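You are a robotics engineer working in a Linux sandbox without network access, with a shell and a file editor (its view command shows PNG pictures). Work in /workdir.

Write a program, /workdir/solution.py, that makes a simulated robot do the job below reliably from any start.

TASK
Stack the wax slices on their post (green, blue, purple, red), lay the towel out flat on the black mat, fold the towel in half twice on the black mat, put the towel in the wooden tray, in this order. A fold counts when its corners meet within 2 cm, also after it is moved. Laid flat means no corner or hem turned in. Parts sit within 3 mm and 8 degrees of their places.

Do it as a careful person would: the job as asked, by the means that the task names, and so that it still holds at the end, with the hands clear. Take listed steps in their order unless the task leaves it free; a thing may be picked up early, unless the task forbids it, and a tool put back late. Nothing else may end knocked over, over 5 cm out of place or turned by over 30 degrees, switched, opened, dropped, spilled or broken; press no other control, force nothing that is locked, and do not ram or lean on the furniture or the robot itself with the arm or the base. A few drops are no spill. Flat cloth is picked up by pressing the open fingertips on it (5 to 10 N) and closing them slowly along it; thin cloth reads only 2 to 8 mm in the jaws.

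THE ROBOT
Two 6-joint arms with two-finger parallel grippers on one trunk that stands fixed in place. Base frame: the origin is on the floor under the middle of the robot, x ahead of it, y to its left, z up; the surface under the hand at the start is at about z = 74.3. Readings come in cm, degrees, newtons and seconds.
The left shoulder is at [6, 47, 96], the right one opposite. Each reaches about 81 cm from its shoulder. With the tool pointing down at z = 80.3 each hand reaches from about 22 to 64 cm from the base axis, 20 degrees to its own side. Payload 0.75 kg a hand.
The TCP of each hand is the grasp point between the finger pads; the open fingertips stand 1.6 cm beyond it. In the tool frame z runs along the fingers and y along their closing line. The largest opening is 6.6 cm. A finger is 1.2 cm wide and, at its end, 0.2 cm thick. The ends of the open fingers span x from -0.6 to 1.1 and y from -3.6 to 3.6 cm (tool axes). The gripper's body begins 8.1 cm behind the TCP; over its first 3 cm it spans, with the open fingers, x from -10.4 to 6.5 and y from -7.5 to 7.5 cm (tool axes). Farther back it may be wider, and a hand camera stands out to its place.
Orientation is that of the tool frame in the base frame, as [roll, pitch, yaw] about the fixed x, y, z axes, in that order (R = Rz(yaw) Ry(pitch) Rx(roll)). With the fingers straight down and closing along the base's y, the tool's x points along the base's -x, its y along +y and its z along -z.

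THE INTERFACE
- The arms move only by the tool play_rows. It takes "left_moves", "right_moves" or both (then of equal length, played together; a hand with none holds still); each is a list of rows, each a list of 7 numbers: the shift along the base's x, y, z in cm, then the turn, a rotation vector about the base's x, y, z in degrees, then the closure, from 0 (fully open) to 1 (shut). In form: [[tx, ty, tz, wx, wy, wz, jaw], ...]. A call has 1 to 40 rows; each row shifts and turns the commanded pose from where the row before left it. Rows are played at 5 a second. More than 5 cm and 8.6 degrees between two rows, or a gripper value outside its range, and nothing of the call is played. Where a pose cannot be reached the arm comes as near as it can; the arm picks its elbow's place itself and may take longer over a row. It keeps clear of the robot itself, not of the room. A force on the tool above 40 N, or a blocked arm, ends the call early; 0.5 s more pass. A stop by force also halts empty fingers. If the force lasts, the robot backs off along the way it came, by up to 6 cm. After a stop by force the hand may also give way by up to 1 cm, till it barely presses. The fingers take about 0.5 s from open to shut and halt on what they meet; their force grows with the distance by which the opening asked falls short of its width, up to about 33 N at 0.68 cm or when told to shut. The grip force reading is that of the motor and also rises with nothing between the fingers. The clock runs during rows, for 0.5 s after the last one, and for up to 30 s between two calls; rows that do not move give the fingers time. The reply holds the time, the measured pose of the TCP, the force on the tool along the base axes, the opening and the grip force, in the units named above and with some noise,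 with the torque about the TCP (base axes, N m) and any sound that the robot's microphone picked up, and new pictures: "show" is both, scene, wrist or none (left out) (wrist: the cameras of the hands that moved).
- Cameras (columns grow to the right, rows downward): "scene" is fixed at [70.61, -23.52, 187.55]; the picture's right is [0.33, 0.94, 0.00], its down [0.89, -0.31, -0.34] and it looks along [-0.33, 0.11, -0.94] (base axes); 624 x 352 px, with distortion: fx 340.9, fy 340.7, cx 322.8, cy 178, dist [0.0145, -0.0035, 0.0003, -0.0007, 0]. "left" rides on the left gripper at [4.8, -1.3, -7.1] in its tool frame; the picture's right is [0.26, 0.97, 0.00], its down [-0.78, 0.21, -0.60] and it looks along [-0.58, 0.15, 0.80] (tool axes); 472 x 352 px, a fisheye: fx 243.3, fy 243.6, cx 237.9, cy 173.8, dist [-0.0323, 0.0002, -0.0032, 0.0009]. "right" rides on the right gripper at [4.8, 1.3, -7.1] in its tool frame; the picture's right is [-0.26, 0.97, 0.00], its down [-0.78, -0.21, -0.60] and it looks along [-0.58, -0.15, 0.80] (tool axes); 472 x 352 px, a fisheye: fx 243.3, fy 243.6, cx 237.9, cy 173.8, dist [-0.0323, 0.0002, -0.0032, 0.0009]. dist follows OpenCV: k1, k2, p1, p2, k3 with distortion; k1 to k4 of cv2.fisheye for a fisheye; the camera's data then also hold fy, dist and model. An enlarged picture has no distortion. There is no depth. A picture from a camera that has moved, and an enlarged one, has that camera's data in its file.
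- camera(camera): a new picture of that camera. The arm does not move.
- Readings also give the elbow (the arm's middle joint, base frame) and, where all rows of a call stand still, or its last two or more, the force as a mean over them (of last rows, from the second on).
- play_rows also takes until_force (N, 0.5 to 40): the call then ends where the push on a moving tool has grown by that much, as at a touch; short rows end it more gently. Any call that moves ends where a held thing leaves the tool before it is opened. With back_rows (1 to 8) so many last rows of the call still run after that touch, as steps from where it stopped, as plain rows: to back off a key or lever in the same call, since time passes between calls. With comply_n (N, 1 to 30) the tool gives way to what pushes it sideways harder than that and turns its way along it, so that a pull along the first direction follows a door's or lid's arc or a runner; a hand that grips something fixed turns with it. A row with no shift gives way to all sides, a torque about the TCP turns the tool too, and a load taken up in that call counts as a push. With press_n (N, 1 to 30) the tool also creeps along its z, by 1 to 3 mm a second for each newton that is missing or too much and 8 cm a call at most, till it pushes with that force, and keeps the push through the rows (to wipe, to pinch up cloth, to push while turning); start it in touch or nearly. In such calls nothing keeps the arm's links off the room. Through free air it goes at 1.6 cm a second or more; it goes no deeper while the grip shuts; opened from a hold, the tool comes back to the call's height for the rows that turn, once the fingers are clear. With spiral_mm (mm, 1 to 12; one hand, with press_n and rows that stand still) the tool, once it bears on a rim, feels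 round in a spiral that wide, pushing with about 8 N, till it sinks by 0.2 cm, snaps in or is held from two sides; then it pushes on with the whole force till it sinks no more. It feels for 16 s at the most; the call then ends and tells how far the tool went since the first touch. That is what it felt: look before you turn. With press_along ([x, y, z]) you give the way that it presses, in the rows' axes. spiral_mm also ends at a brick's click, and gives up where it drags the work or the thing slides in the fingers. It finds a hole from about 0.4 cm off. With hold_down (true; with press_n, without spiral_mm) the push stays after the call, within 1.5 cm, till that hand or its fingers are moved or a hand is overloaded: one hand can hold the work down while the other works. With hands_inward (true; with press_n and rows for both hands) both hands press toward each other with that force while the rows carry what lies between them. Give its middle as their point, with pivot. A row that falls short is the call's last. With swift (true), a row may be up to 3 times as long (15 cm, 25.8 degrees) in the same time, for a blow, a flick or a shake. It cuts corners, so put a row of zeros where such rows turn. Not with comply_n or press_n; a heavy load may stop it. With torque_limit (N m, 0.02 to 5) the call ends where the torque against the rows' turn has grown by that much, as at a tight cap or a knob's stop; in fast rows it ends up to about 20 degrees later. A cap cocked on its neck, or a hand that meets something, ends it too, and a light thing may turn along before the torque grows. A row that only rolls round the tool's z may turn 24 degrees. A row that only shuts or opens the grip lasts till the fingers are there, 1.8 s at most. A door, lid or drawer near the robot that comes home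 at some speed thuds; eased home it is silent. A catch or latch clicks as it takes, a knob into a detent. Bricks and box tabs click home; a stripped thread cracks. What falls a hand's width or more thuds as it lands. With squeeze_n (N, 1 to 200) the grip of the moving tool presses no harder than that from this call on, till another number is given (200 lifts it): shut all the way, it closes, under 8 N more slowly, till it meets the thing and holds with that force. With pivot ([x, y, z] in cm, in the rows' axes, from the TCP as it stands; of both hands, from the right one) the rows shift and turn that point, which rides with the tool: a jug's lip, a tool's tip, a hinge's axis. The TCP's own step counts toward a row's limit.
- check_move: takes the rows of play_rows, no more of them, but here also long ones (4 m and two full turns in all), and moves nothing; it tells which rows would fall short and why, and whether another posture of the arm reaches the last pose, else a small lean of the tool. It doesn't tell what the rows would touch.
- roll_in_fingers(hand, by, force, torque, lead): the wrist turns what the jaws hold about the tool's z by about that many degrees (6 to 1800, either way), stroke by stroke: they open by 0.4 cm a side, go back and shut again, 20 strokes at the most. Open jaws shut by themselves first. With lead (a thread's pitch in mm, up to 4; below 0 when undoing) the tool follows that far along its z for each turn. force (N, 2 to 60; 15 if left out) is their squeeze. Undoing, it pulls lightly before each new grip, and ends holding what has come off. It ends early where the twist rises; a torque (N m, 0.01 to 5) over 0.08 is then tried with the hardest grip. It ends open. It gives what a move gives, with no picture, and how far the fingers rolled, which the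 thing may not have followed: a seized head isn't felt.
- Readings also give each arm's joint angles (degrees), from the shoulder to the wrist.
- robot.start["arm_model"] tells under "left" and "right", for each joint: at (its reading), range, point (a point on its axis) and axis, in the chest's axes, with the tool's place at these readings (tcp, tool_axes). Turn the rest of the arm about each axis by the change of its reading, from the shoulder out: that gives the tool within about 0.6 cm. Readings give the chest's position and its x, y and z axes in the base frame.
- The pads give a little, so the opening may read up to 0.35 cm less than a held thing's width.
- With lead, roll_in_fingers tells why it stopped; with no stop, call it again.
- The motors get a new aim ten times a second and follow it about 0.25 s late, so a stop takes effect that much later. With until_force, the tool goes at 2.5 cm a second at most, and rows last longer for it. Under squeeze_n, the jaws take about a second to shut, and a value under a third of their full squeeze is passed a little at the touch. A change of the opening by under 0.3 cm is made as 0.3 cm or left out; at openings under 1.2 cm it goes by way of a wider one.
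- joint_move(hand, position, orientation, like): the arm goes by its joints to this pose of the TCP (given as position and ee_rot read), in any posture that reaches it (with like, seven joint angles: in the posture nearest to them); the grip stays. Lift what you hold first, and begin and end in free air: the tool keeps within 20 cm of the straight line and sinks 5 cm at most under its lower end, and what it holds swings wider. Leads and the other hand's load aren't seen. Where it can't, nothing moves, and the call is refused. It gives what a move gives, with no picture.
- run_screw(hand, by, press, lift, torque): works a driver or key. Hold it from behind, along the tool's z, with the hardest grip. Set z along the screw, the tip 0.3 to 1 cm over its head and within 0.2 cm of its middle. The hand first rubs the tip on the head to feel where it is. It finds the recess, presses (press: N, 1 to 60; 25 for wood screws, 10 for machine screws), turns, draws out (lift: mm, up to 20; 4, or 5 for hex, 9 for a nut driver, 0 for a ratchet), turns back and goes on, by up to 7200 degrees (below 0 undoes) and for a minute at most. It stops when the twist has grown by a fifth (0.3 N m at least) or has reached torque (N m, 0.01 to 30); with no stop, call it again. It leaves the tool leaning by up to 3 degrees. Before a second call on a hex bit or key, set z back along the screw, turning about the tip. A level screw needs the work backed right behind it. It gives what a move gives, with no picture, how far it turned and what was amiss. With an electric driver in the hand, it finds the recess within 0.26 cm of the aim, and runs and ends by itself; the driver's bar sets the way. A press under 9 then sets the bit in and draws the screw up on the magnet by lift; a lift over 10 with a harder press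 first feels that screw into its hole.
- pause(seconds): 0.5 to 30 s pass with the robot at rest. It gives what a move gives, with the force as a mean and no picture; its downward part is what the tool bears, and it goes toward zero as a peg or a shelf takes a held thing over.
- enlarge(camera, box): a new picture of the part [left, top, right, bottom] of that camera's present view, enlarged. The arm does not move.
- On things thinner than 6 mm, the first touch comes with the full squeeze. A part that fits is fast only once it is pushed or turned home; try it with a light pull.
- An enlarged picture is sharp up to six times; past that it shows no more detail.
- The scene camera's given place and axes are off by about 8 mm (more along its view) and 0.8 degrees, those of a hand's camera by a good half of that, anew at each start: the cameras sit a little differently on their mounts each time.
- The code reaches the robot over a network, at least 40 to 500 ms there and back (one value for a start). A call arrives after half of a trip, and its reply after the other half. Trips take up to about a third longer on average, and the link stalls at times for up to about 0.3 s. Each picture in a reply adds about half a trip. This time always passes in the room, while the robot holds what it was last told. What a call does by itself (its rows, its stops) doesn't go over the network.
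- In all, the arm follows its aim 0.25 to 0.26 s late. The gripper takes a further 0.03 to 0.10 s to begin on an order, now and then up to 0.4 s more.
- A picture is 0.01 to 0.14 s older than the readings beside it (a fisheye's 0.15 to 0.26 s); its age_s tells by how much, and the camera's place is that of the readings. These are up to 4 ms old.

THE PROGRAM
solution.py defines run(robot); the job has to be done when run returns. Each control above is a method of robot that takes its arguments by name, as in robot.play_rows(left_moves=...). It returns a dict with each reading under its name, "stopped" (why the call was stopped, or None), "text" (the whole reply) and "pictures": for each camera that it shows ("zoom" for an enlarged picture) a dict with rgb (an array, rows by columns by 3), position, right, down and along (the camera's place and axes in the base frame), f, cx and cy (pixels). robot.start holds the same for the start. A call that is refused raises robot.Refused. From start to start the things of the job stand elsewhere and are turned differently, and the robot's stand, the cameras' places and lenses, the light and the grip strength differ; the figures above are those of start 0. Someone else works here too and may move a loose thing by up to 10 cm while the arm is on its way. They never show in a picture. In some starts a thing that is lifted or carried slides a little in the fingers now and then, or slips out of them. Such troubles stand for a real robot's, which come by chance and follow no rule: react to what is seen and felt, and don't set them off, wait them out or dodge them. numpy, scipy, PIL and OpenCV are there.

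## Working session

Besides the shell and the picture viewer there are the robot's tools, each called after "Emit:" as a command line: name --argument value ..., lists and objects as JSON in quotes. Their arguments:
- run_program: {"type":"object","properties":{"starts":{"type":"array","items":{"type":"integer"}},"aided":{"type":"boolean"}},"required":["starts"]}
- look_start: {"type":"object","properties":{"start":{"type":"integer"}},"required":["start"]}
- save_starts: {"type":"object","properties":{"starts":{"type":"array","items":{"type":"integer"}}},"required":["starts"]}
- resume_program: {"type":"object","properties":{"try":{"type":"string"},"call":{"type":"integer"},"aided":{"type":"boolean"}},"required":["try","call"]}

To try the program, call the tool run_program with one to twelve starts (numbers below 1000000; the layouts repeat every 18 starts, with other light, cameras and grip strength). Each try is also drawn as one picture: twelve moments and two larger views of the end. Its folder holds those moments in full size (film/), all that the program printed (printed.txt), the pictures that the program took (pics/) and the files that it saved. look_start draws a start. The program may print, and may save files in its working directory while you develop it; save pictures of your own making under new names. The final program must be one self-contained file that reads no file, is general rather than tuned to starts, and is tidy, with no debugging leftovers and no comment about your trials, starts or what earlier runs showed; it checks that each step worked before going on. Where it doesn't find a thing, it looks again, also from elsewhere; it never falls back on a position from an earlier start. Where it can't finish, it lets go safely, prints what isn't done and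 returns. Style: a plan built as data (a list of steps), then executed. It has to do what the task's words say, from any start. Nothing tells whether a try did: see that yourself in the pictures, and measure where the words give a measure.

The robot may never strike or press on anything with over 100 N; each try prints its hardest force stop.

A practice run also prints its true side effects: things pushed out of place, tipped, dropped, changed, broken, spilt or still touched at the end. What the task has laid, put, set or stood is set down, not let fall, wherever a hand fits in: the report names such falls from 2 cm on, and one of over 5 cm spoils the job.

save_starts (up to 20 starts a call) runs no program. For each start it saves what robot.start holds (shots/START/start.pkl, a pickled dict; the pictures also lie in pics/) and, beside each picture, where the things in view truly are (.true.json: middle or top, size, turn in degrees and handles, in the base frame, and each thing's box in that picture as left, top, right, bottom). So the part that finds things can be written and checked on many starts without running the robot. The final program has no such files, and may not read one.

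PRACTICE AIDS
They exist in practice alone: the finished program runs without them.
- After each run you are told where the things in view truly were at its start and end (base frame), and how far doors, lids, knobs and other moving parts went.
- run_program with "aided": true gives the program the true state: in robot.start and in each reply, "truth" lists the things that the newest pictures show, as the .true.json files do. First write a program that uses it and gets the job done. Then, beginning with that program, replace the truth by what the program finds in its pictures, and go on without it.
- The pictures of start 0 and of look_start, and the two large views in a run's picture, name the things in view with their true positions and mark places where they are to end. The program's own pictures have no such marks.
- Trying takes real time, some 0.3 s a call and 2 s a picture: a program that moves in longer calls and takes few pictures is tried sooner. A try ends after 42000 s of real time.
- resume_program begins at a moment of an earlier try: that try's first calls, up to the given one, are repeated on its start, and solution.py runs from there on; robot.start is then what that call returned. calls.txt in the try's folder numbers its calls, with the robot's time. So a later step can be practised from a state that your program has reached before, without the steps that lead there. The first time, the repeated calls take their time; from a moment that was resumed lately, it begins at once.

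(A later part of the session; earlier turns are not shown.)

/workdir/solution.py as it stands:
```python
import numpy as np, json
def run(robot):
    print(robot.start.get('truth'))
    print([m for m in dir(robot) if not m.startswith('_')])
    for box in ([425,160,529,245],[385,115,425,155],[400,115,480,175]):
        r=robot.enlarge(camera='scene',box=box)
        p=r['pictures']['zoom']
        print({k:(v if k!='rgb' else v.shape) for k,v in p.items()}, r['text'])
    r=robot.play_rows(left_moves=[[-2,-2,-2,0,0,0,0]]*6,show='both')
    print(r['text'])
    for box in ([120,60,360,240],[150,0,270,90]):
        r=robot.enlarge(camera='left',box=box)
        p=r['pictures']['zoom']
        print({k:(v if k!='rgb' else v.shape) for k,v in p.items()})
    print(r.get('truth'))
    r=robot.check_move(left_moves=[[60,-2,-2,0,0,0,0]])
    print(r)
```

```bash
cd /workdir; ls -R runs/002_start0 | head -50; cut -c1-600 runs/002_start0/printed.txt | head -50; cat runs/002_start0/calls.txt
```

```text
runs/002_start0:
calls.txt
film
film.png
pics
printed.txt
solution.py

runs/002_start0/film:
00_0s.png
01_0s.png
02_0s.png
03_3s.png
04_3s.png
05_3s.png
06_3s.png
07_3s.png
08_3s.png
09_4s.png
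10_4s.png
11_4s.png

runs/002_start0/pics:
000_left.json
000_left.png
000_right.json
000_right.png
000_scene.json
000_scene.png
001_zoom.json
001_zoom.png
002_zoom.json
002_zoom.png
003_zoom.json
003_zoom.png
004_left.json
004_left.png
004_scene.json
004_scene.png
005_zoom.json
005_zoom.png
006_zoom.json
006_zoom.png
[{'name': 'stepped ring post', 'centre': [26.9, 22.3, 78.7], 'size': [7.6, 7.6, 9.5], 'yaw': 158.0, 'tilt': 0, 'foot_top_z': [74.0, 83.5]}, {'name': 'wax ring slice', 'centre': [36.7, 22.1, 74.6], 'size': [2.9, 2.9, 1.2], 'yaw': -35.0, 'tilt': 0, 'foot_top_z': [74.0, 75.2]}, {'name': 'wax ring slice', 'centre': [36.1, 31.9, 74.6], 'size': [2.9, 2.9, 1.2], 'yaw': -65.0, 'tilt': 0, 'foot_top_z': [74.0, 75.2]}, {'name': 'wax ring slice', 'centre': [40.1, 39.3, 74.6], 'size': [2.9, 2.9, 1.2], 'yaw': 171.0, 'tilt': 0, 'foot_top_z': [74.0, 75.2]}, {'name': 'wax ring slice', 'centre': [28.0, 38.2, 74
['Refused', 'start']
{'position': array([ 70.61, -23.52, 187.55]), 'right': array([0.3271, 0.945 , 0.    ]), 'down': array([ 0.8872, -0.3071, -0.3442]), 'along': array([-0.3253,  0.1126, -0.9389]), 'f': 1406.1, 'cx': -322.4, 'cy': 74.0, 'age_s': 0.117, 'rgb': (350, 624, 3)} 4.12 times; it has an f, cx and cy of its own
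{'position': array([ 70.61, -23.52, 187.55]), 'right': array([0.3271, 0.945 , 0.    ]), 'down': array([ 0.8872, -0.3071, -0.3442]), 'along': array([-0.3253,  0.1126, -0.9389]), 'f': 2983.7, 'cx': -407.4, 'cy': 551.5, 'age_s': 0.114, 'rgb': (350, 624, 3)} 8.75 times; it has an f, cx and cy of its own
{'position': array([ 70.61, -23.52, 187.55]), 'right': array([0.3271, 0.945 , 0.    ]), 'down': array([ 0.8872, -0.3071, -0.3442]), 'along': array([-0.3253,  0.1126, -0.9389]), 'f': 1989.1, 'cx': -370.9, 'cy': 367.7, 'age_s': 0.11, 'rgb': (350, 624, 3)} 5.83 times; it has an f, cx and cy of its own
time_s: 2.8
left_position: [28.25, 25.37, 93.19]
left_ee_rot: [179.7, -0.4, 179.6]
left_wrist_force: [1.1, -0.3, 3.1]
left_torque: [0.11, 0.02, -0.11]
left_opening: 6.59
left_gripper_force: 0.0
left_joint angles: [44.1, -3.2, 0.0, 119.2, 0.1, 64.6, 43.7]
left_elbow: [9.1, 44.01, 126.31]
right_position: [35.01, 0.33, 95.67]
right_ee_rot: [-178.6, -0.9, -179.5]
right_wrist_force: [-6.0, -9.5, -2.5]
right_torque: [0.1, 0.02, 0.03]
right_opening: 6.59
right_gripper_force: 0.1
right_joint angles: [58.5, 48.3, 0.0, 33.8, 0.0, 99.6, 57.9]
right_elbow: [19.78, -24.49, 111.49]
left joints allow a turn about the tool's z of: [220.0, -130.0]
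chest position: [-0.01, 0.0, 96.02]
chest axes: [[1.0, 0.0, 0.0], [0.0, 1.0, 0.0], [0.0, 0.0, 1.0]]
{'position': array([ 23.55,  24.07, 100.23]), 'right': array([-0.2488,  0.9685,  0.0082]), 'down': array([0.7813, 0.1957, 0.5928]), 'along': array([ 0.5725,  0.154 , -0.8053]), 'f': 393.7, 'cx': 230.7, 'cy': 287.0, 'age_s': 0.18, 'rgb': (472, 472, 3)}
{'position': array([ 23.54,  24.07, 100.24]), 'right': array([-0.2492,  0.9684,  0.0083]), 'down': array([0.7812, 0.196 , 0.5928]), 'along': array([ 0.5724,  0.1543, -0.8053]), 'f': 728.6, 'cx': 351.0, 'cy': 714.4, 'age_s': 0.16, 'rgb': (472, 472, 3)}
[{'name': 'stepped ring post', 'centre': [26.9, 22.3, 78.7], 'size': [7.6, 7.6, 9.5], 'yaw': 158.0, 'tilt': 0, 'foot_top_z': [74.0, 83.5]}, {'name': 'wax ring slice', 'centre': [36.7, 22.1, 74.6], 'size': [2.9, 2.9, 1.2], 'yaw': -35.0, 'tilt': 0, 'foot_top_z': [74.0, 75.2]}, {'name': 'wax ring slice', 'centre': [36.1, 31.9, 74.6], 'size': [2.9, 2.9, 1.2], 'yaw': -65.0, 'tilt': 0, 'foot_top_z': [74.0, 75.2]}, {'name': 'wax ring slice', 'centre': [40.1, 39.3, 74.6], 'size': [2.9, 2.9, 1.2], 'yaw': 171.0, 'tilt': 0, 'foot_top_z': [74.0, 75.2]}, {'name': 'wax ring slice', 'centre': [28.0, 38.2, 74
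{'stopped': None, 'text': 'left hand would fall short: row 1 (row 1: the arm is stretched; short by 28.5 cm and 0.0 degrees; no clear posture reaches the last pose from here)', 'left hand would fall short': 'row 1 (row 1: the arm is stretched; short by 28.5 cm and 0.0 degrees; no clear posture reaches the last pose from here)', 'truth': [{'name': 'stepped ring post', 'centre': [26.9, 22.3, 78.7], 'size': [7.6, 7.6, 9.5], 'yaw': 158.0, 'tilt': 0, 'foot_top_z': [74.0, 83.5]}, {'name': 'wax ring slice', 'centre': [36.7, 22.1, 74.6], 'size': [2.9, 2.9, 1.2], 'yaw': -35.0, 'tilt': 0, 'foot_top_z': 
1 0.1 s enlarge
2 0.5 s enlarge
3 0.8 s enlarge
4 2.8 s play_rows
5 3.2 s enlarge
6 3.6 s enlarge
7 3.9 s check_move
```

View /workdir/runs/002_start0/film.png

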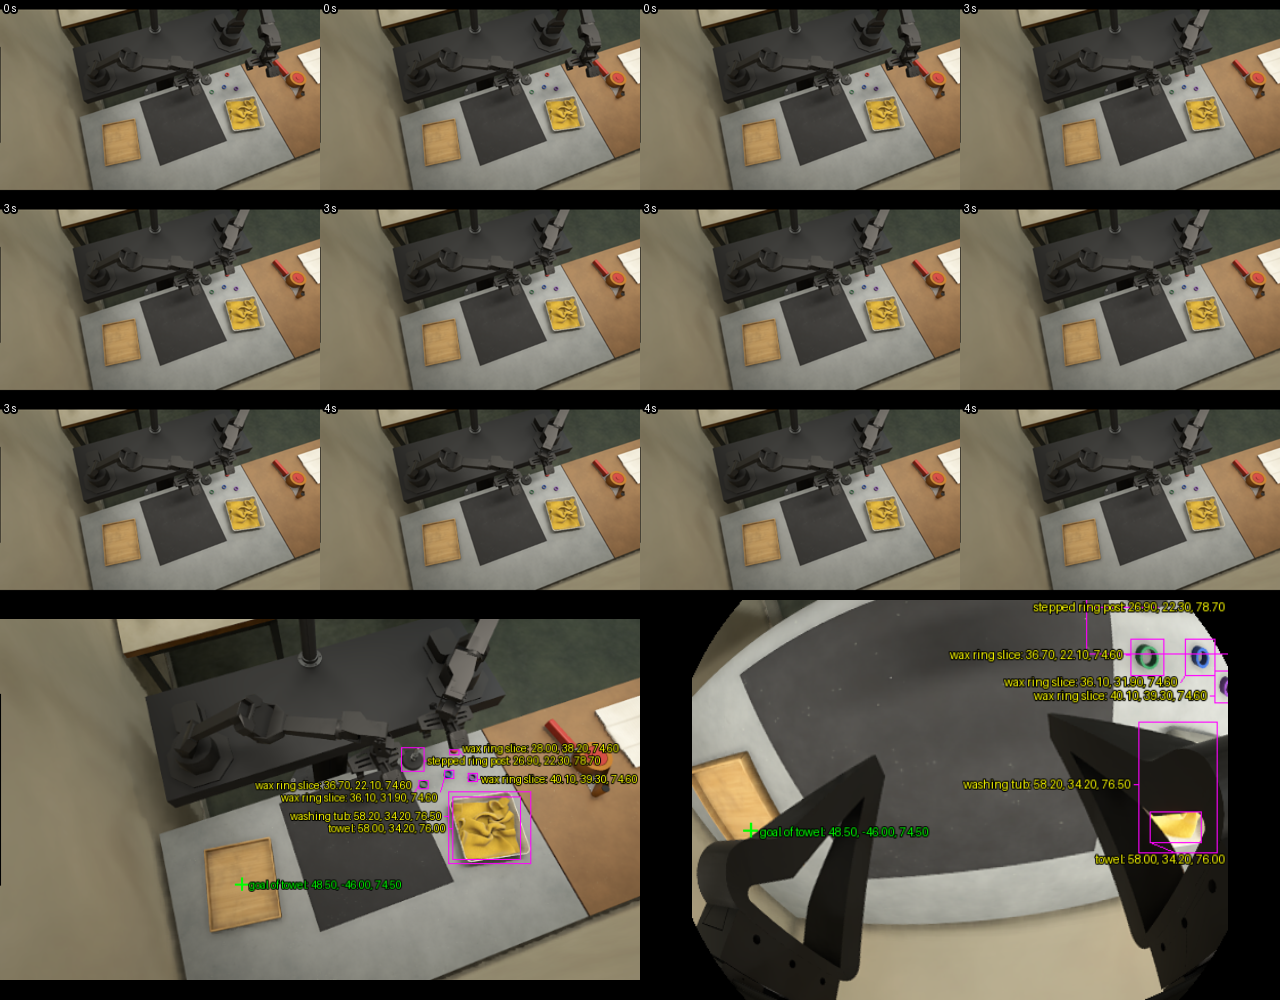

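```bash
cd /workdir; cat > dev/mont.py <<'E'
import sys,cv2,numpy as np,glob,os
def mont(files,out,cols=3,w=None,label=True):
    ims=[cv2.imread(f) if isinstance(f,str) else f for f in files]
    if w: ims=[cv2.resize(i,(w,int(i.shape[0]*w/i.shape[1])),interpolation=cv2.INTER_AREA) for i in ims]
    H=max(i.shape[0] for i in ims);W=max(i.shape[1] for i in ims)
    rows=(len(ims)+cols-1)//cols
    m=np.zeros((rows*H,min(cols,len(ims))*W,3),np.uint8)
    for k,i in enumerate(ims):
        i=i.copy()
        if label and isinstance(files[k],str): cv2.putText(i,os.path.basename(files[k])[:-4],(3,13),0,.45,(255,0,255),1)
        m[k//cols*H:k//cols*H+i.shape[0],k%cols*W:k%cols*W+i.shape[1]]=i
    cv2.imwrite(out,m)
if __name__=='__main__':
    mont(sys.argv[3:],'/workdir/dev/m.png',int(sys.argv[1]),int(sys.argv[2]) or None)
E
python3 dev/mont.py 3 0 runs/002_start0/pics/00[1-3]_zoom.png runs/002_start0/pics/004_left.png runs/002_start0/pics/00[56]_zoom.png
```

```text
(no output)
```

View /workdir/dev/m.png

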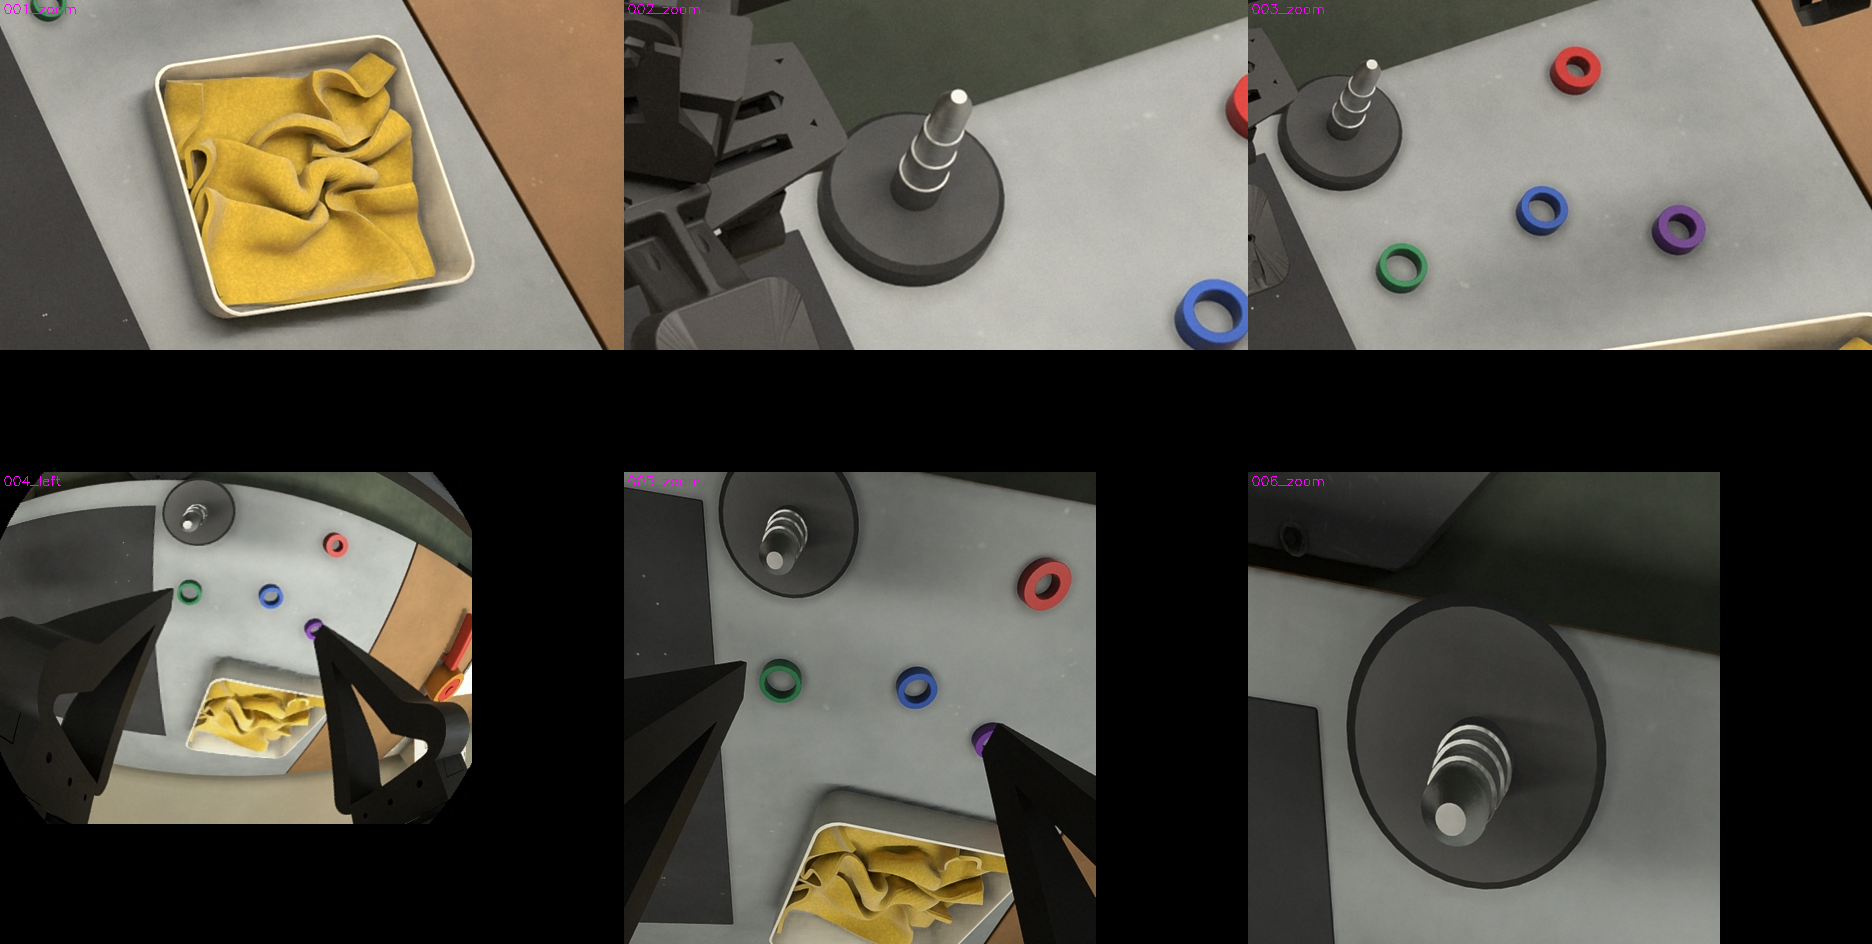

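```bash
cd /workdir; mkdir -p src; cat > src/a_geom.py <<'E'
import math

import cv2
import numpy as np
from scipy import ndimage
from scipy.optimize import least_squares
from scipy.spatial.transform import Rotation

UP = np.array([0.0, 0.0, 1.0])


# ---------------------------------------------------------------- geometry

def unit(v):
    v = np.asarray(v, float)
    return v / max(np.linalg.norm(v), 1e-9)


def length(v):
    return float(np.linalg.norm(v))


def at_height(p, z):
    return np.array([p[0], p[1], z], float)


def heading(degrees):
    return np.array([math.cos(math.radians(degrees)), math.sin(math.radians(degrees))])


def bearing(v):
    return math.degrees(math.atan2(v[1], v[0]))


def wrap(degrees, period=360.0):
    return (degrees + period / 2) % period - period / 2


def turn(vector):
    """Rotation matrix of a rotation vector in degrees."""
    return Rotation.from_rotvec(np.asarray(vector, float), degrees=True).as_matrix()


def turn_vector(matrix):
    return Rotation.from_matrix(matrix).as_rotvec(degrees=True)


class View:
    """A picture with its camera; axes holds right, down and along as columns."""

    def __init__(self, picture):
        self.rgb = np.asarray(picture["rgb"], np.uint8)
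        self.position = np.array(picture["position"], float)
        axes = np.column_stack([picture["right"], picture["down"], picture["along"]])
        self.axes = Rotation.from_matrix(axes).as_matrix()
        self.focal = np.array([picture["f"], picture.get("fy", picture["f"])], float)
        self.centre = np.array([picture["cx"], picture["cy"]], float)
        self.model = picture.get("model")
        self.dist = np.array(picture.get("dist", []), float)

    def project(self, points):
        """Pixels of base-frame points."""
        p = (np.asarray(points, float) - self.position) @ self.axes
        if self.model == "fisheye":
            r = np.maximum(np.hypot(p[..., 0], p[..., 1]), 1e-9)
            t = np.arctan2(r, p[..., 2])
            bent = t * (1 + sum(k * t ** (2 * i + 2) for i, k in enumerate(self.dist)))
            xy = p[..., :2] * (bent / r)[..., None]
        else:
            xy = p[..., :2] / np.maximum(p[..., 2:], 1e-3)
            if self.dist.size:
                k1, k2, p1, p2, k3 = self.dist
                x, y = np.moveaxis(np.clip(xy, -1.6, 1.6), -1, 0)
                s = x * x + y * y
                gain = 1 + s * (k1 + s * (k2 + s * k3))
                xy = np.stack([x * gain + 2 * p1 * x * y + p2 * (s + 2 * x * x),
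                               y * gain + p1 * (s + 2 * y * y) + 2 * p2 * x * y], -1)
        return xy * self.focal + self.centre

    def rays(self, pixels):
        """Unit directions in the base frame through pixels."""
        pixels = np.asarray(pixels, float)
        xy = ((pixels - self.centre) / self.focal).reshape(-1, 2)
        if self.model == "fisheye":
            bent = np.maximum(np.hypot(*xy.T), 1e-9)
            t = bent.copy()
            for _ in range(8):
                t = bent / (1 + sum(k * t ** (2 * i + 2) for i, k in enumerate(self.dist)))
            d = np.column_stack([xy * (np.sin(t) / bent)[:, None], np.cos(t)])
        else:
            if self.dist.size:
                xy = cv2.undistortPoints(xy[:, None], np.eye(3), self.dist)[:, 0]
            d = np.column_stack([xy, np.ones(len(xy))])
            d /= np.linalg.norm(d, axis=1, keepdims=True)
        return (d @ self.axes.T).reshape(pixels.shape[:-1] + (3,))

    def on_level(self, pixels, z):
        """Where the rays through pixels meet the level plane at height z."""
        d = self.rays(pixels)
        return self.position + d * ((z - self.position[2]) / np.minimum(d[..., 2:], -1e-3))
E
cat > dev/camerr.py <<'E'
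exec(open('/workdir/src/a_geom.py').read())
import pickle,json
np.set_printoptions(precision=2,suppress=True,linewidth=150)
for i in range(18):
    d=pickle.load(open(f'shots/{i}/start.pkl','rb'))
    s=f'{i} '
    for c in ('left','right','scene'):
        v=View(d['pictures'][c]); t=json.load(open(f'shots/{i}/pics/000_{c}.true.json'))['things']
        P=[];U=[]
        for o in t:
            if 'slice' in o['name']:
                b=o['box']
                if b[0]>1 and b[1]>1 and b[2]<v.rgb.shape[1]-2: P.append(o['centre']);U.append([(b[0]+b[2])/2,(b[1]+b[3])/2])
        if len(P)>=2:
            a=np.array(P)-v.position;a/=np.linalg.norm(a,axis=1)[:,None]
            R,_=Rotation.align_vectors(a,v.rays(U))
            s+=f' {c} n={len(P)} rot {R.as_rotvec(degrees=True)} shift {(v.on_level(U,74.6)-P).mean(0)[:2]}'
    print(s)
E
python3 dev/camerr.py
```

```text
0  left n=3 rot [ 3.59  0.62 -4.54] shift [ 0.89 -2.27] right n=3 rot [ 0.81 -2.18  1.69] shift [-0.25 -1.05] scene n=4 rot [-0.43 -0.07 -0.64] shift [-0.92  0.7 ]Traceback (most recent call last):
  File "/workdir/dev/camerr.py", line 12, in <module>
    b=o['box']
      ~^^^^^^^
KeyError: 'box'
```

```bash
cd /workdir; cat > src/b_arms.py <<'E'


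# ---------------------------------------------------------------- arms

HANDS = ("left", "right")
FULL_OPENING = 6.6
TIP_BEYOND_TCP = 1.6
TOOL_LENGTH = 20.0
MAX_ROWS = 40


def tool_axes(facing, lean=0.0):
    """Fingers down, closing square to the bearing `facing`, their tips swung toward it by `lean`."""
    return turn(UP * facing) @ turn([0, -lean, 0]) @ np.diag([-1.0, 1.0, -1.0])


def closure(opening):
    return float(np.clip(1 - opening / FULL_OPENING, 0, 1))


class Pose:
    """Place and axes of a TCP with the opening of its jaws."""

    def __init__(self, place, axes, opening):
        self.place, self.axes, self.opening = np.array(place, float), axes, opening

    def but(self, place=None, axes=None, opening=None, shift=(0, 0, 0)):
        return Pose((self.place if place is None else np.array(place, float)) + shift,
                    self.axes if axes is None else axes,
                    self.opening if opening is None else opening)


class Arms:
    """Plays waypoints as rows and keeps track of what was commanded and what is read."""

    def __init__(self, robot):
        self.robot = robot
        self.readings = dict(robot.start)
        self.aim = {hand: self.read(hand) for hand in HANDS}

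    def read(self, hand):
        axes = Rotation.from_euler("xyz", self.readings[hand + "_ee_rot"], degrees=True).as_matrix()
        return Pose(self.readings[hand + "_position"], axes, self.readings[hand + "_opening"])

    def force(self, hand):
        return np.array(self.readings[hand + "_wrist_force"], float)

    def follow(self, paths, step=3.5, spin=7.5, grip=7.0, **options):
        """Moves hands through equally long lists of poses; returns why it stopped, or None."""
        tracks = {hand: [self.aim[hand]] for hand in paths}
        for goals in zip(*paths.values()):
            legs = [(track, track[-1], goal, turn_vector(goal.axes @ track[-1].axes.T))
                    for track, goal in zip(tracks.values(), goals)]
            count = math.ceil(max(max(length(b.place - a.place) / step, length(w) / spin,
                                      abs(b.opening - a.opening) / grip, 1) for _, a, b, w in legs))
            for track, a, b, w in legs:
                track += [Pose(a.place + s * (b.place - a.place), turn(s * w) @ a.axes,
                               a.opening + s * (b.opening - a.opening))
                          for s in np.arange(1, count + 1) / count]
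        for first in range(0, len(track) - 1, MAX_ROWS):
            rows = {}
            for hand, track in tracks.items():
                part = track[first:first + MAX_ROWS + 1]
                rows[hand + "_moves"] = [
                    [*map(float, b.place - a.place), *map(float, turn_vector(b.axes @ a.axes.T)),
                     closure(b.opening)] for a, b in zip(part, part[1:])]
                self.aim[hand] = part[-1]
            reply = self.robot.play_rows(**rows, **options)
            self.readings.update(reply)
            if reply["stopped"]:
                for hand in tracks:
                    self.aim[hand] = self.read(hand).but(opening=self.aim[hand].opening)
                return reply["stopped"]
        return None

    def go(self, hand, *poses, **options):
        return self.follow({hand: poses}, **options)
E
cat > dev/dbg.py <<'E'

import time
np.set_printoptions(precision=2, suppress=True, linewidth=200)
def st(arms, hand, tag=''):
    r=arms.read(hand); a=arms.aim[hand]
    extra=[l for l in arms.readings['text'].split('\n') if not l.startswith(('left_','right_','chest','time_s','left joints','right joints'))]
    print(f"{tag} t={arms.readings['time_s']} pos {r.place} err {r.place-a.place} rot {turn_vector(r.axes@a.axes.T)} F {arms.force(hand)} open {r.opening} gf {arms.readings[hand+'_gripper_force']}", extra or '')
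def thing(reply, name):
    return next((o for o in reply.get('truth') or [] if o['name']==name), None)
def zoom_at(robot, cam, view, pts, pad=5):
    u=view.project(np.array(pts,float)); h,w=view.rgb.shape[:2]
    box=[max(0,u[:,0].min()-pad),max(0,u[:,1].min()-pad),min(w,u[:,0].max()+pad),min(h,u[:,1].max()+pad)]
    return robot.enlarge(camera=cam, box=[int(b) for b in box])
E
cat > dev/e1.py <<'E'
def run(robot):
    arms=Arms(robot); L='left'; R='right'
    sv=View(robot.start['pictures']['scene'])
    t0=time.time()
    arms.follow({L:[Pose([40,30,95],tool_axes(0),6.6)],R:[Pose([35,-30,100],tool_axes(30),6.6)]}); st(arms,L); st(arms,R)
    for d in ([0,0,0],[0,0,0],[0,0,3],[0,0,-3],[0,0,3],[0,0,-3],[0,0,.3],[0,0,.3],[0,0,.3],[.2,0,0],[.2,0,0],[.2,0,0],[-.2,0,0],[-.2,0,0],[-.2,0,0],[0,.2,0],[0,.2,0],[0,.2,0],[0,-.2,0],[0,-.2,0],[0,-.2,0]):
        arms.go(L,arms.aim[L].but(shift=d)); st(arms,L,str(d))
    print('real',time.time()-t0)
    c=np.array(thing(robot.start,'towel')['own_corners'])
    g=c[0]+[1.0,-1.0,0]
    arms.go(L,Pose(g+[0,0,8],tool_axes(-45),4.5),show='wrist'); st(arms,L)
    arms.go(L,Pose(g+[0,0,0],tool_axes(-45),4.5),show='wrist',step=1.5); st(arms,L)
    arms.go(L,arms.aim[L].but(opening=0),grip=1,show='wrist'); st(arms,L)
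    print('real',time.time()-t0)
    arms.go(L,arms.aim[L].but(shift=[0,-5,15]),step=2,show='both'); st(arms,L); print(thing(arms.readings,'towel'))
    arms.go(L,Pose([52,34,123],tool_axes(-45,45),0),step=2,show='both'); st(arms,L); print(thing(arms.readings,'towel'))
    print('real',time.time()-t0)
    arms.follow({L:[Pose([55,8,121],tool_axes(-45,45),0)],R:[Pose([30,-25,105],tool_axes(50,40),6.6)]},step=2,show='both'); st(arms,L); print(thing(arms.readings,'towel'))
    arms.follow({L:[Pose([55,8,115],tool_axes(-45,45),0)],R:[Pose([30,-45,105],tool_axes(50,40),6.6)]},step=3)
    arms.go(L,Pose([33,-15,78],tool_axes(-70,35),0),step=2,show='both'); st(arms,L); print(thing(arms.readings,'towel'))
    arms.go(L,arms.aim[L].but(opening=4),arms.aim[L].but(opening=4,shift=[0,0,10]),Pose([35,35,100],tool_axes(-30),4),show='both'); st(arms,L); print(thing(arms.readings,'towel'))
    zoom_at(robot,'scene',sv,[[26,-28,74],[26,18,74],[71,-28,74],[71,18,74]])
    print('real',time.time()-t0)
E
cat src/a_geom.py src/b_arms.py dev/dbg.py dev/e1.py > solution.py
```

```text
(no output)
```

Emit:
run_program --starts '[0]' --aided true

```text
start 0: the program ran to its end; ended at 62 s after 32 calls; force stops 0; side effects: none; picture: runs/003_start0/film.png
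truly, at the start (base frame, cm): stepped ring post middle [26.9, 22.3, 78.7], turned 158.0 degrees; wax ring slice middle [36.7, 22.1, 74.6], turned -35.0 degrees; wax ring slice middle [36.1, 31.9, 74.6], turned -65.0 degrees; wax ring slice middle [40.1, 39.3, 74.6], turned 171.0 degrees; wax ring slice middle [28.0, 38.2, 74.6], turned -97.0 degrees; towel middle [58.0, 34.2, 76.0], its own corners [[52.7, 45.3, 78.3], [48.8, 29.0, 79.6], [64.9, 23.2, 78.2], [69.0, 41.7, 74.7]], 38% lying open; black mat top [48.5, -5.0, 74.3], turned -90.0 degrees; wooden tray top [48.5, -46.0, 74.5], turned -98.0 degrees; washing tub middle [58.2, 34.2, 76.5], turned -101.0 degrees
truly, at the end (base frame, cm): stepped ring post middle [26.9, 22.3, 78.7], turned 158.0 degrees; wax ring slice middle [36.7, 22.1, 74.6], turned -35.0 degrees; wax ring slice middle [32.9, 33.1, 74.6], turned 0.0 degrees; wax ring slice middle [38.0, 41.9, 74.6], turned -153.0 degrees; wax ring slice middle [28.0, 38.2, 74.6], turned -97.0 degrees; towel middle [33.5, -7.8, 76.3], its own corners [[35.6, 4.7, 78.8], [20.0, -7.4, 79.8], [32.0, -20.9, 78.0], [46.7, -8.4, 76.3]], 39% lying open; black mat top [48.5, -5.0, 74.3], turned -90.0 degrees; wooden tray top [48.5, -46.0, 74.5], turned -98.0 degrees; wooden tray middle [48.5, -46.0, 75.2], turned -98.0 degrees
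85.89] err [-0.42  0.07 -0.41] rot [-0.71  0.85  0.4 ] F [-8.5  1.1 -0.8] open 4.45 gf 0.0 
 t=27.0 pos [54.   44.41 79.53] err [0.3  0.11 1.23] rot [-0.63 -0.64  0.3 ] F [-1.2  0.6 15.3] open 4.42 gf 0.0 
 t=38.5 pos [54.18 44.03 79.57] err [ 0.48 -0.27  1.27] rot [-1.13 -1.42  0.4 ] F [-2.4 -0.2 12.7] open 0.54 gf 33.2 
real 138.04955315589905
 t=40.9 pos [53.26 39.56 91.47] err [-0.44  0.26 -1.83] rot [-0.21  2.76 -0.17] F [ 0.5  0.1 -7.3] open 0.51 gf 33.0 
{'name': 'towel', 'centre': [48.0, 32.4, 82.8], 'corners': [[36.3, 34.7, 86.0], [44.5, 20.6, 78.2], [60.9, 30.5, 80.5], [51.2, 42.7, 88.2]], 'top_z': 90.6, 'own_corners': [[52.5, 40.3, 90.6], [38.3, 32.2, 87.0], [44.5, 20.6, 78.2], [60.9, 30.5, 80.5]], 'lies_open': 0.34}
 t=45.1 pos [ 52.86  34.07 120.99] err [ 0.86  0.07 -2.01] rot [ 0.56  2.4  -0.85] F [ 0.8  0.1 -7.4] open 0.54 gf 32.6 
{'name': 'towel', 'centre': [50.5, 25.5, 109.4], 'corners': [[38.0, 27.6, 110.7], [48.2, 14.3, 103.3], [63.2, 24.4, 110.3], [52.8, 35.7, 115.7]], 'top_z': 118.9, 'own_corners': [[52.7, 33.9, 118.9], [38.6, 26.2, 111.7], [48.2, 14.3, 103.3], [63.2, 24.4, 110.3]], 'lies_open': 0.32}
real 197.33837389945984
 t=48.5 pos [ 55.03  12.22 120.15] err [ 0.03  4.22 -0.85] rot [ 1.02  1.11 -0.67] F [-2.   1.9 -3.8] open 0.54 gf 33.3 ['left hand out of reach, approached as far as the arm can: row 12 (row 12: the arm is stretched; short by 0.6 cm and 0.0 degrees)']
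{'name': 'towel', 'centre': [53.0, 4.0, 108.8], 'corners': [[40.6, 5.6, 110.1], [51.1, -7.0, 102.3], [65.7, 3.2, 109.9], [55.1, 14.0, 115.3]], 'top_z': 118.4, 'own_corners': [[54.9, 12.2, 118.4], [41.3, 4.1, 111.0], [51.1, -7.0, 102.3], [65.7, 3.2, 109.9]], 'lies_open': 0.31}
 t=56.7 pos [38.93 -7.51 80.21] err [5.93 7.49 2.21] rot [-1.82 -1.63  5.59] F [ 4.9 17.7 16.9] open 0.74 gf 33.2 
{'name': 'towel', 'centre': [29.9, -17.1, 76.7], 'corners': [[20.8, -8.1, 77.6], [21.7, -27.4, 78.0], [40.3, -23.8, 75.0], [37.6, -7.2, 77.5]], 'top_z': 80.7, 'own_corners': [[38.1, -7.8, 78.6], [20.9, -9.4, 80.7], [21.7, -27.4, 78.0], [40.3, -23.8, 75.0]], 'lies_open': 0.36}
 t=61.7 pos [33.97 39.18 99.84] err [-1.03  4.18 -0.16] rot [-0.42  1.28  0.11] F [ 0.  -0.1 -3.4] open 4.03 gf 0.1 
{'name': 'towel', 'centre': [33.5, -7.8, 76.3], 'corners': [[20.0, -6.7, 78.2], [32.0, -20.9, 78.0], [46.7, -8.4, 76.3], [33.9, 5.3, 76.5]], 'top_z': 79.8, 'own_corners': [[35.6, 4.7, 78.8], [20.0, -7.4, 79.8], [32.0, -20.9, 78.0], [46.7, -8.4, 76.3]], 'lies_open': 0.39}
real 323.28764629364014
```

```bash
cd /workdir; D=$(ls -d runs/* | tail -1); head -30 $D/printed.txt | cut -c1-250; ls $D/pics/*.png
```

```text
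 t=2.4 pos [40.1  30.01 95.39] err [0.1  0.01 0.39] rot [-0.2 -0.7 -0.2] F [1.4 0.1 3.1] open 6.59 gf 0.0 
 t=2.4 pos [ 35.14 -29.9  100.77] err [0.14 0.1  0.77] rot [ 0.94  0.77 -0.3 ] F [4.9 3.6 1.5] open 6.59 gf 0.1 
[0, 0, 0] t=3.4 pos [40.1  30.   95.35] err [0.1  0.   0.35] rot [-0.2 -0.7 -0.2] F [0.8 0.4 1.7] open 6.59 gf 0.0 
[0, 0, 0] t=4.3 pos [40.09 30.01 95.33] err [0.09 0.01 0.33] rot [-0.2 -0.7 -0.2] F [0.1 0.7 1.5] open 6.59 gf 0.0 
[0, 0, 3] t=5.3 pos [39.84 30.13 97.06] err [-0.16  0.13 -0.94] rot [ 0.6   1.   -0.21] F [-0.4  0.1 -3.9] open 6.59 gf 0.1 
[0, 0, -3] t=6.2 pos [40.06 30.02 95.46] err [0.06 0.02 0.46] rot [-0.2 -0.7 -0.1] F [1.5 1.  2.8] open 6.59 gf 0.1 
[0, 0, 3] t=7.2 pos [39.61 30.25 97.14] err [-0.39  0.25 -0.86] rot [ 0.6  0.9 -0.1] F [-0.1  0.2 -3.5] open 6.59 gf 0.1 
[0, 0, -3] t=8.1 pos [40.03 30.03 95.47] err [0.03 0.03 0.47] rot [-0.2 -0.7 -0.1] F [ 0.9 -1.2  2.5] open 6.59 gf 0.2 
[0, 0, 0.3] t=9.0 pos [39.93 30.09 95.4 ] err [-0.07  0.09  0.1 ] rot [-0.1 -0.5 -0.2] F [-1.3  0.4  0.1] open 6.59 gf 0.0 
[0, 0, 0.3] t=9.9 pos [39.77 30.16 95.39] err [-0.23  0.16 -0.21] rot [ 0.1 -0.  -0.1] F [-2.3  2.5 -1.1] open 6.59 gf 0.0 
[0, 0, 0.3] t=10.9 pos [39.69 30.21 95.5 ] err [-0.31  0.21 -0.4 ] rot [ 0.3  0.3 -0.1] F [-4.1  2.7 -2.8] open 6.59 gf 0.1 
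[0.2, 0, 0] t=11.8 pos [39.76 30.13 95.67] err [-0.44  0.13 -0.23] rot [ 0.2  0.2 -0.1] F [-5.7  2.9 -1.2] open 6.59 gf 0.1 
[0.2, 0, 0] t=12.8 pos [39.98 30.06 95.74] err [-0.42  0.06 -0.16] rot [ 0.1 -0.  -0.1] F [-6.9  2.6 -1.9] open 6.59 gf 0.0 
[0.2, 0, 0] t=13.7 pos [40.15 30.06 95.81] err [-0.45  0.06 -0.09] rot [0.1 0.  0. ] F [-7.5  2.2 -1.5] open 6.59 gf 0.1 
[-0.2, 0, 0] t=14.7 pos [40.2  30.04 95.84] err [-0.2   0.04 -0.06] rot [ 0.1 -0.1  0. ] F [-2.  -0.1  0.7] open 6.59 gf 0.0 
[-0.2, 0, 0] t=15.6 pos [40.22 30.03 95.82] err [ 0.02  0.03 -0.08] rot [ 0.  -0.2 -0. ] F [ 2.6 -1.7  1.3] open 6.59 gf 0.0 
[-0.2, 0, 0] t=16.6 pos [40.13 30.08 95.7 ] err [ 0.13  0.08 -0.2 ] rot [ 0.1 -0.1  0. ] F [ 4.4 -1.5  1.7] open 6.59 gf 0.0 
[0, 0.2, 0] t=17.5 pos [40.04 30.11 95.59] err [ 0.04 -0.09 -0.31] rot [ 0.2  0.1 -0. ] F [ 6.6 -3.5  0.9] open 6.59 gf 0.0 
[0, 0.2, 0] t=18.4 pos [40.   30.24 95.55] err [ 0.   -0.16 -0.35] rot [ 0.3  0.2 -0. ] F [ 5.6 -3.2  0.1] open 6.59 gf 0.0 
[0, 0.2, 0] t=19.4 pos [40.03 30.34 95.51] err [ 0.03 -0.26 -0.39] rot [ 0.3  0.3 -0. ] F [ 7.1 -4.6  0.5] open 6.59 gf 0.0 
[0, -0.2, 0] t=20.3 pos [40.   30.39 95.49] err [ 0.   -0.01 -0.41] rot [ 0.3  0.3 -0. ] F [ 5.4 -2.8  0.4] open 6.59 gf 0.1 
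[0, -0.2, 0] t=21.2 pos [39.98 30.38 95.49] err [-0.02  0.18 -0.41] rot [ 0.3  0.3 -0. ] F [ 5.6 -1.5 -0.7] open 6.59 gf 0.1 
[0, -0.2, 0] t=22.2 pos [39.93 30.29 95.5 ] err [-0.07  0.29 -0.4 ] rot [ 0.3  0.3 -0.1] F [ 2.6  0.1 -1.3] open 6.59 gf 0.0 
real 32.05485939979553
 t=24.8 pos [53.28 44.37 85.89] err [-0.42  0.07 -0.41] rot [-0.71  0.85  0.4 ] F [-8.5  1.1 -0.8] open 4.45 gf 0.0 
 t=27.0 pos [54.   44.41 79.53] err [0.3  0.11 1.23] rot [-0.63 -0.64  0.3 ] F [-1.2  0.6 15.3] open 4.42 gf 0.0 
 t=38.5 pos [54.18 44.03 79.57] err [ 0.48 -0.27  1.27] rot [-1.13 -1.42  0.4 ] F [-2.4 -0.2 12.7] open 0.54 gf 33.2 
real 138.04955315589905
 t=40.9 pos [53.26 39.56 91.47] err [-0.44  0.26 -1.83] rot [-0.21  2.76 -0.17] F [ 0.5  0.1 -7.3] open 0.51 gf 33.0 
{'name': 'towel', 'centre': [48.0, 32.4, 82.8], 'corners': [[36.3, 34.7, 86.0], [44.5, 20.6, 78.2], [60.9, 30.5, 80.5], [51.2, 42.7, 88.2]], 'top_z': 90.6, 'own_corners': [[52.5, 40.3, 90.6], [38.3, 32.2, 87.0], [44.5, 20.6, 78.2], [60.9, 30.5, 80.5]
runs/003_start0/pics/000_left.png
runs/003_start0/pics/000_right.png
runs/003_start0/pics/000_scene.png
runs/003_start0/pics/027_left.png
runs/003_start0/pics/028_left.png
runs/003_start0/pics/029_left.png
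runs/003_start0/pics/031_left.png
runs/003_start0/pics/031_scene.png
runs/003_start0/pics/032_left.png
runs/003_start0/pics/032_scene.png
runs/003_start0/pics/033_left.png
runs/003_start0/pics/033_right.png
runs/003_start0/pics/033_scene.png
runs/003_start0/pics/035_left.png
runs/003_start0/pics/035_scene.png
runs/003_start0/pics/036_left.png
runs/003_start0/pics/036_scene.png
runs/003_start0/pics/037_zoom.png
```

```bash
cd /workdir; D=$(ls -d runs/* | tail -1); python3 dev/mont.py 4 480 $D/pics/0[23]*.png
```

```text
(no output)
```

View /workdir/dev/m.png

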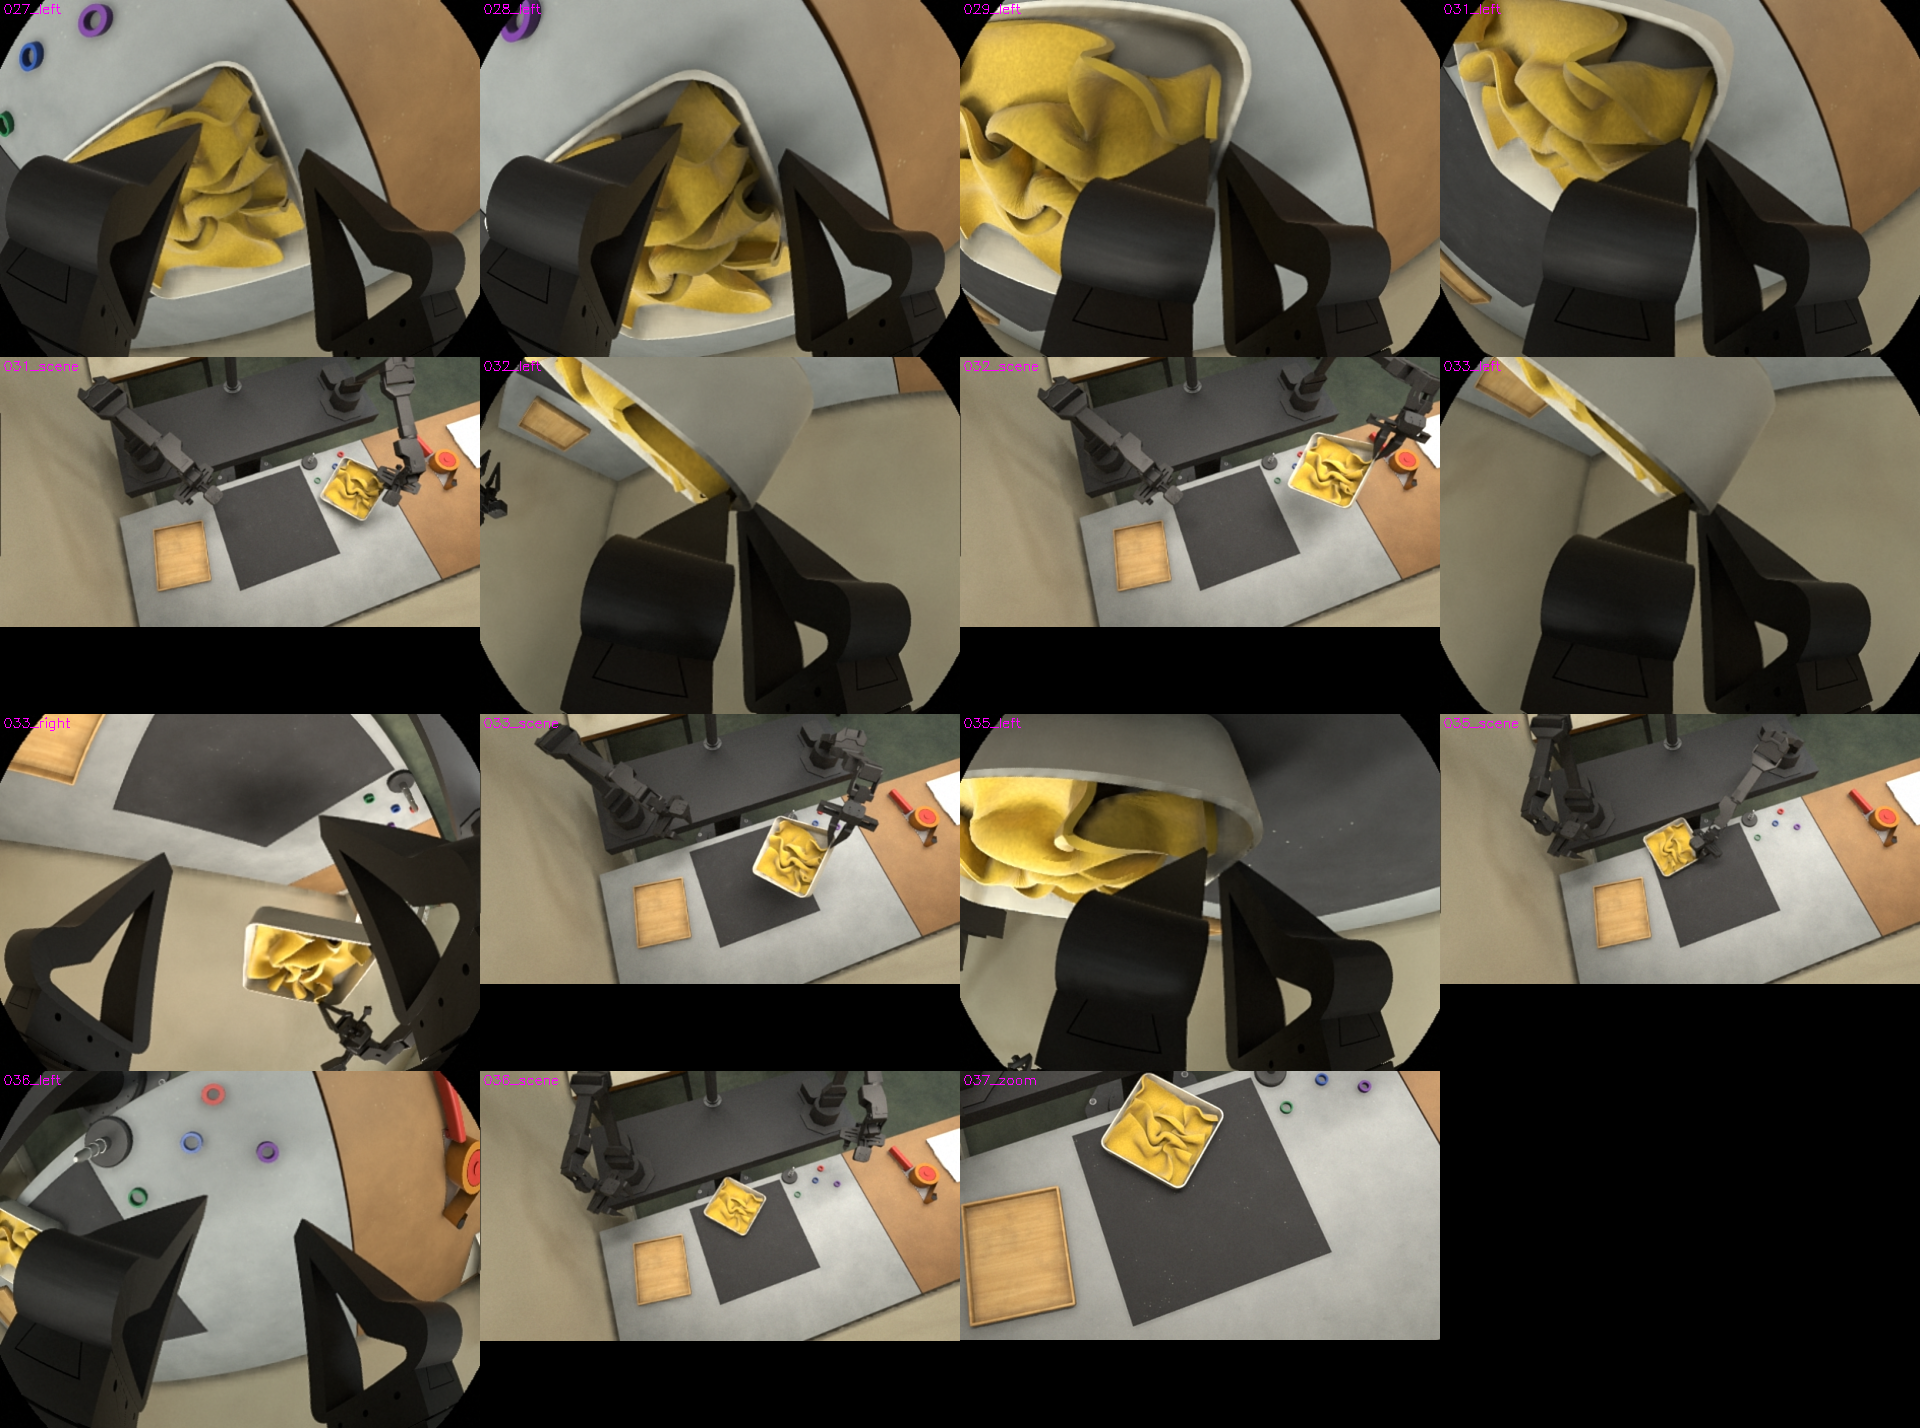

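```bash
cd /workdir; cat >> dev/dbg.py <<'E'
def tw(reply):
    t=thing(reply,'towel')
    if t: print('   towel',t['own_corners'],t['lies_open'],t['top_z'])
    return t
E
cat > dev/e2.py <<'E'
def run(robot):
    arms=Arms(robot); L='left'; R='right'
    sv=View(robot.start['pictures']['scene'])
    t0=time.time(); print('wall',t0)
    t=thing(robot.start,'towel'); mat=np.array(thing(robot.start,'black mat')['top'])
    c=np.array(t['own_corners']); mid=np.array(t['centre'])
    k={-5:0,-10:3,0:0}[int(mat[1])]
    d=unit(at_height(mid-c[k],0))
    if k==0:
        g=at_height(c[k]+2.8*d,77.8); f=bearing(d); op=3.4
    else:
        g=at_height(c[k]+2.2*d,75.2); f=bearing(-d); op=3.4
    lean=0 if k==0 else 12
    arms.follow({L:[Pose(at_height(g,86),tool_axes(f,lean),op)],R:[Pose([30,-40,100],tool_axes(60,45),6.6)]},show='wrist'); st(arms,L)
    arms.go(L,Pose(g,tool_axes(f,lean),op),show='wrist',step=2); st(arms,L)
    arms.go(L,arms.aim[L].but(opening=0,shift=[0,0,-.3]),grip=1,show='wrist'); st(arms,L)
    print('real',time.time()-t0)
    arms.go(L,Pose(at_height(mid,98),tool_axes(f/2,20),0),Pose(at_height(mid,124),tool_axes(-20,70),0),step=3,show='both'); st(arms,L); tw(arms.readings)
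    arms.follow({L:[Pose([40,-12,121],tool_axes(-60,80),0)],R:[Pose([25,-45,100],tool_axes(70,45),6.6)]},step=3,show='both'); st(arms,L); tw(arms.readings)
    arms.go(L,Pose([41,-12,112],tool_axes(-60,65),0),Pose([47,14,84],tool_axes(-50,30),0),step=2.5,show='both'); st(arms,L); tw(arms.readings)
    zoom_at(robot,'scene',sv,[[30,-22,74],[30,18,74],[60,-22,74],[60,18,74]])
    arms.go(R,Pose([38,-20,92],tool_axes(60,10),6.6),step=4.5,show='wrist')
    print('real',time.time()-t0)
E
cat src/a_geom.py src/b_arms.py dev/dbg.py dev/e2.py > solution.py
```

```text
(no output)
```

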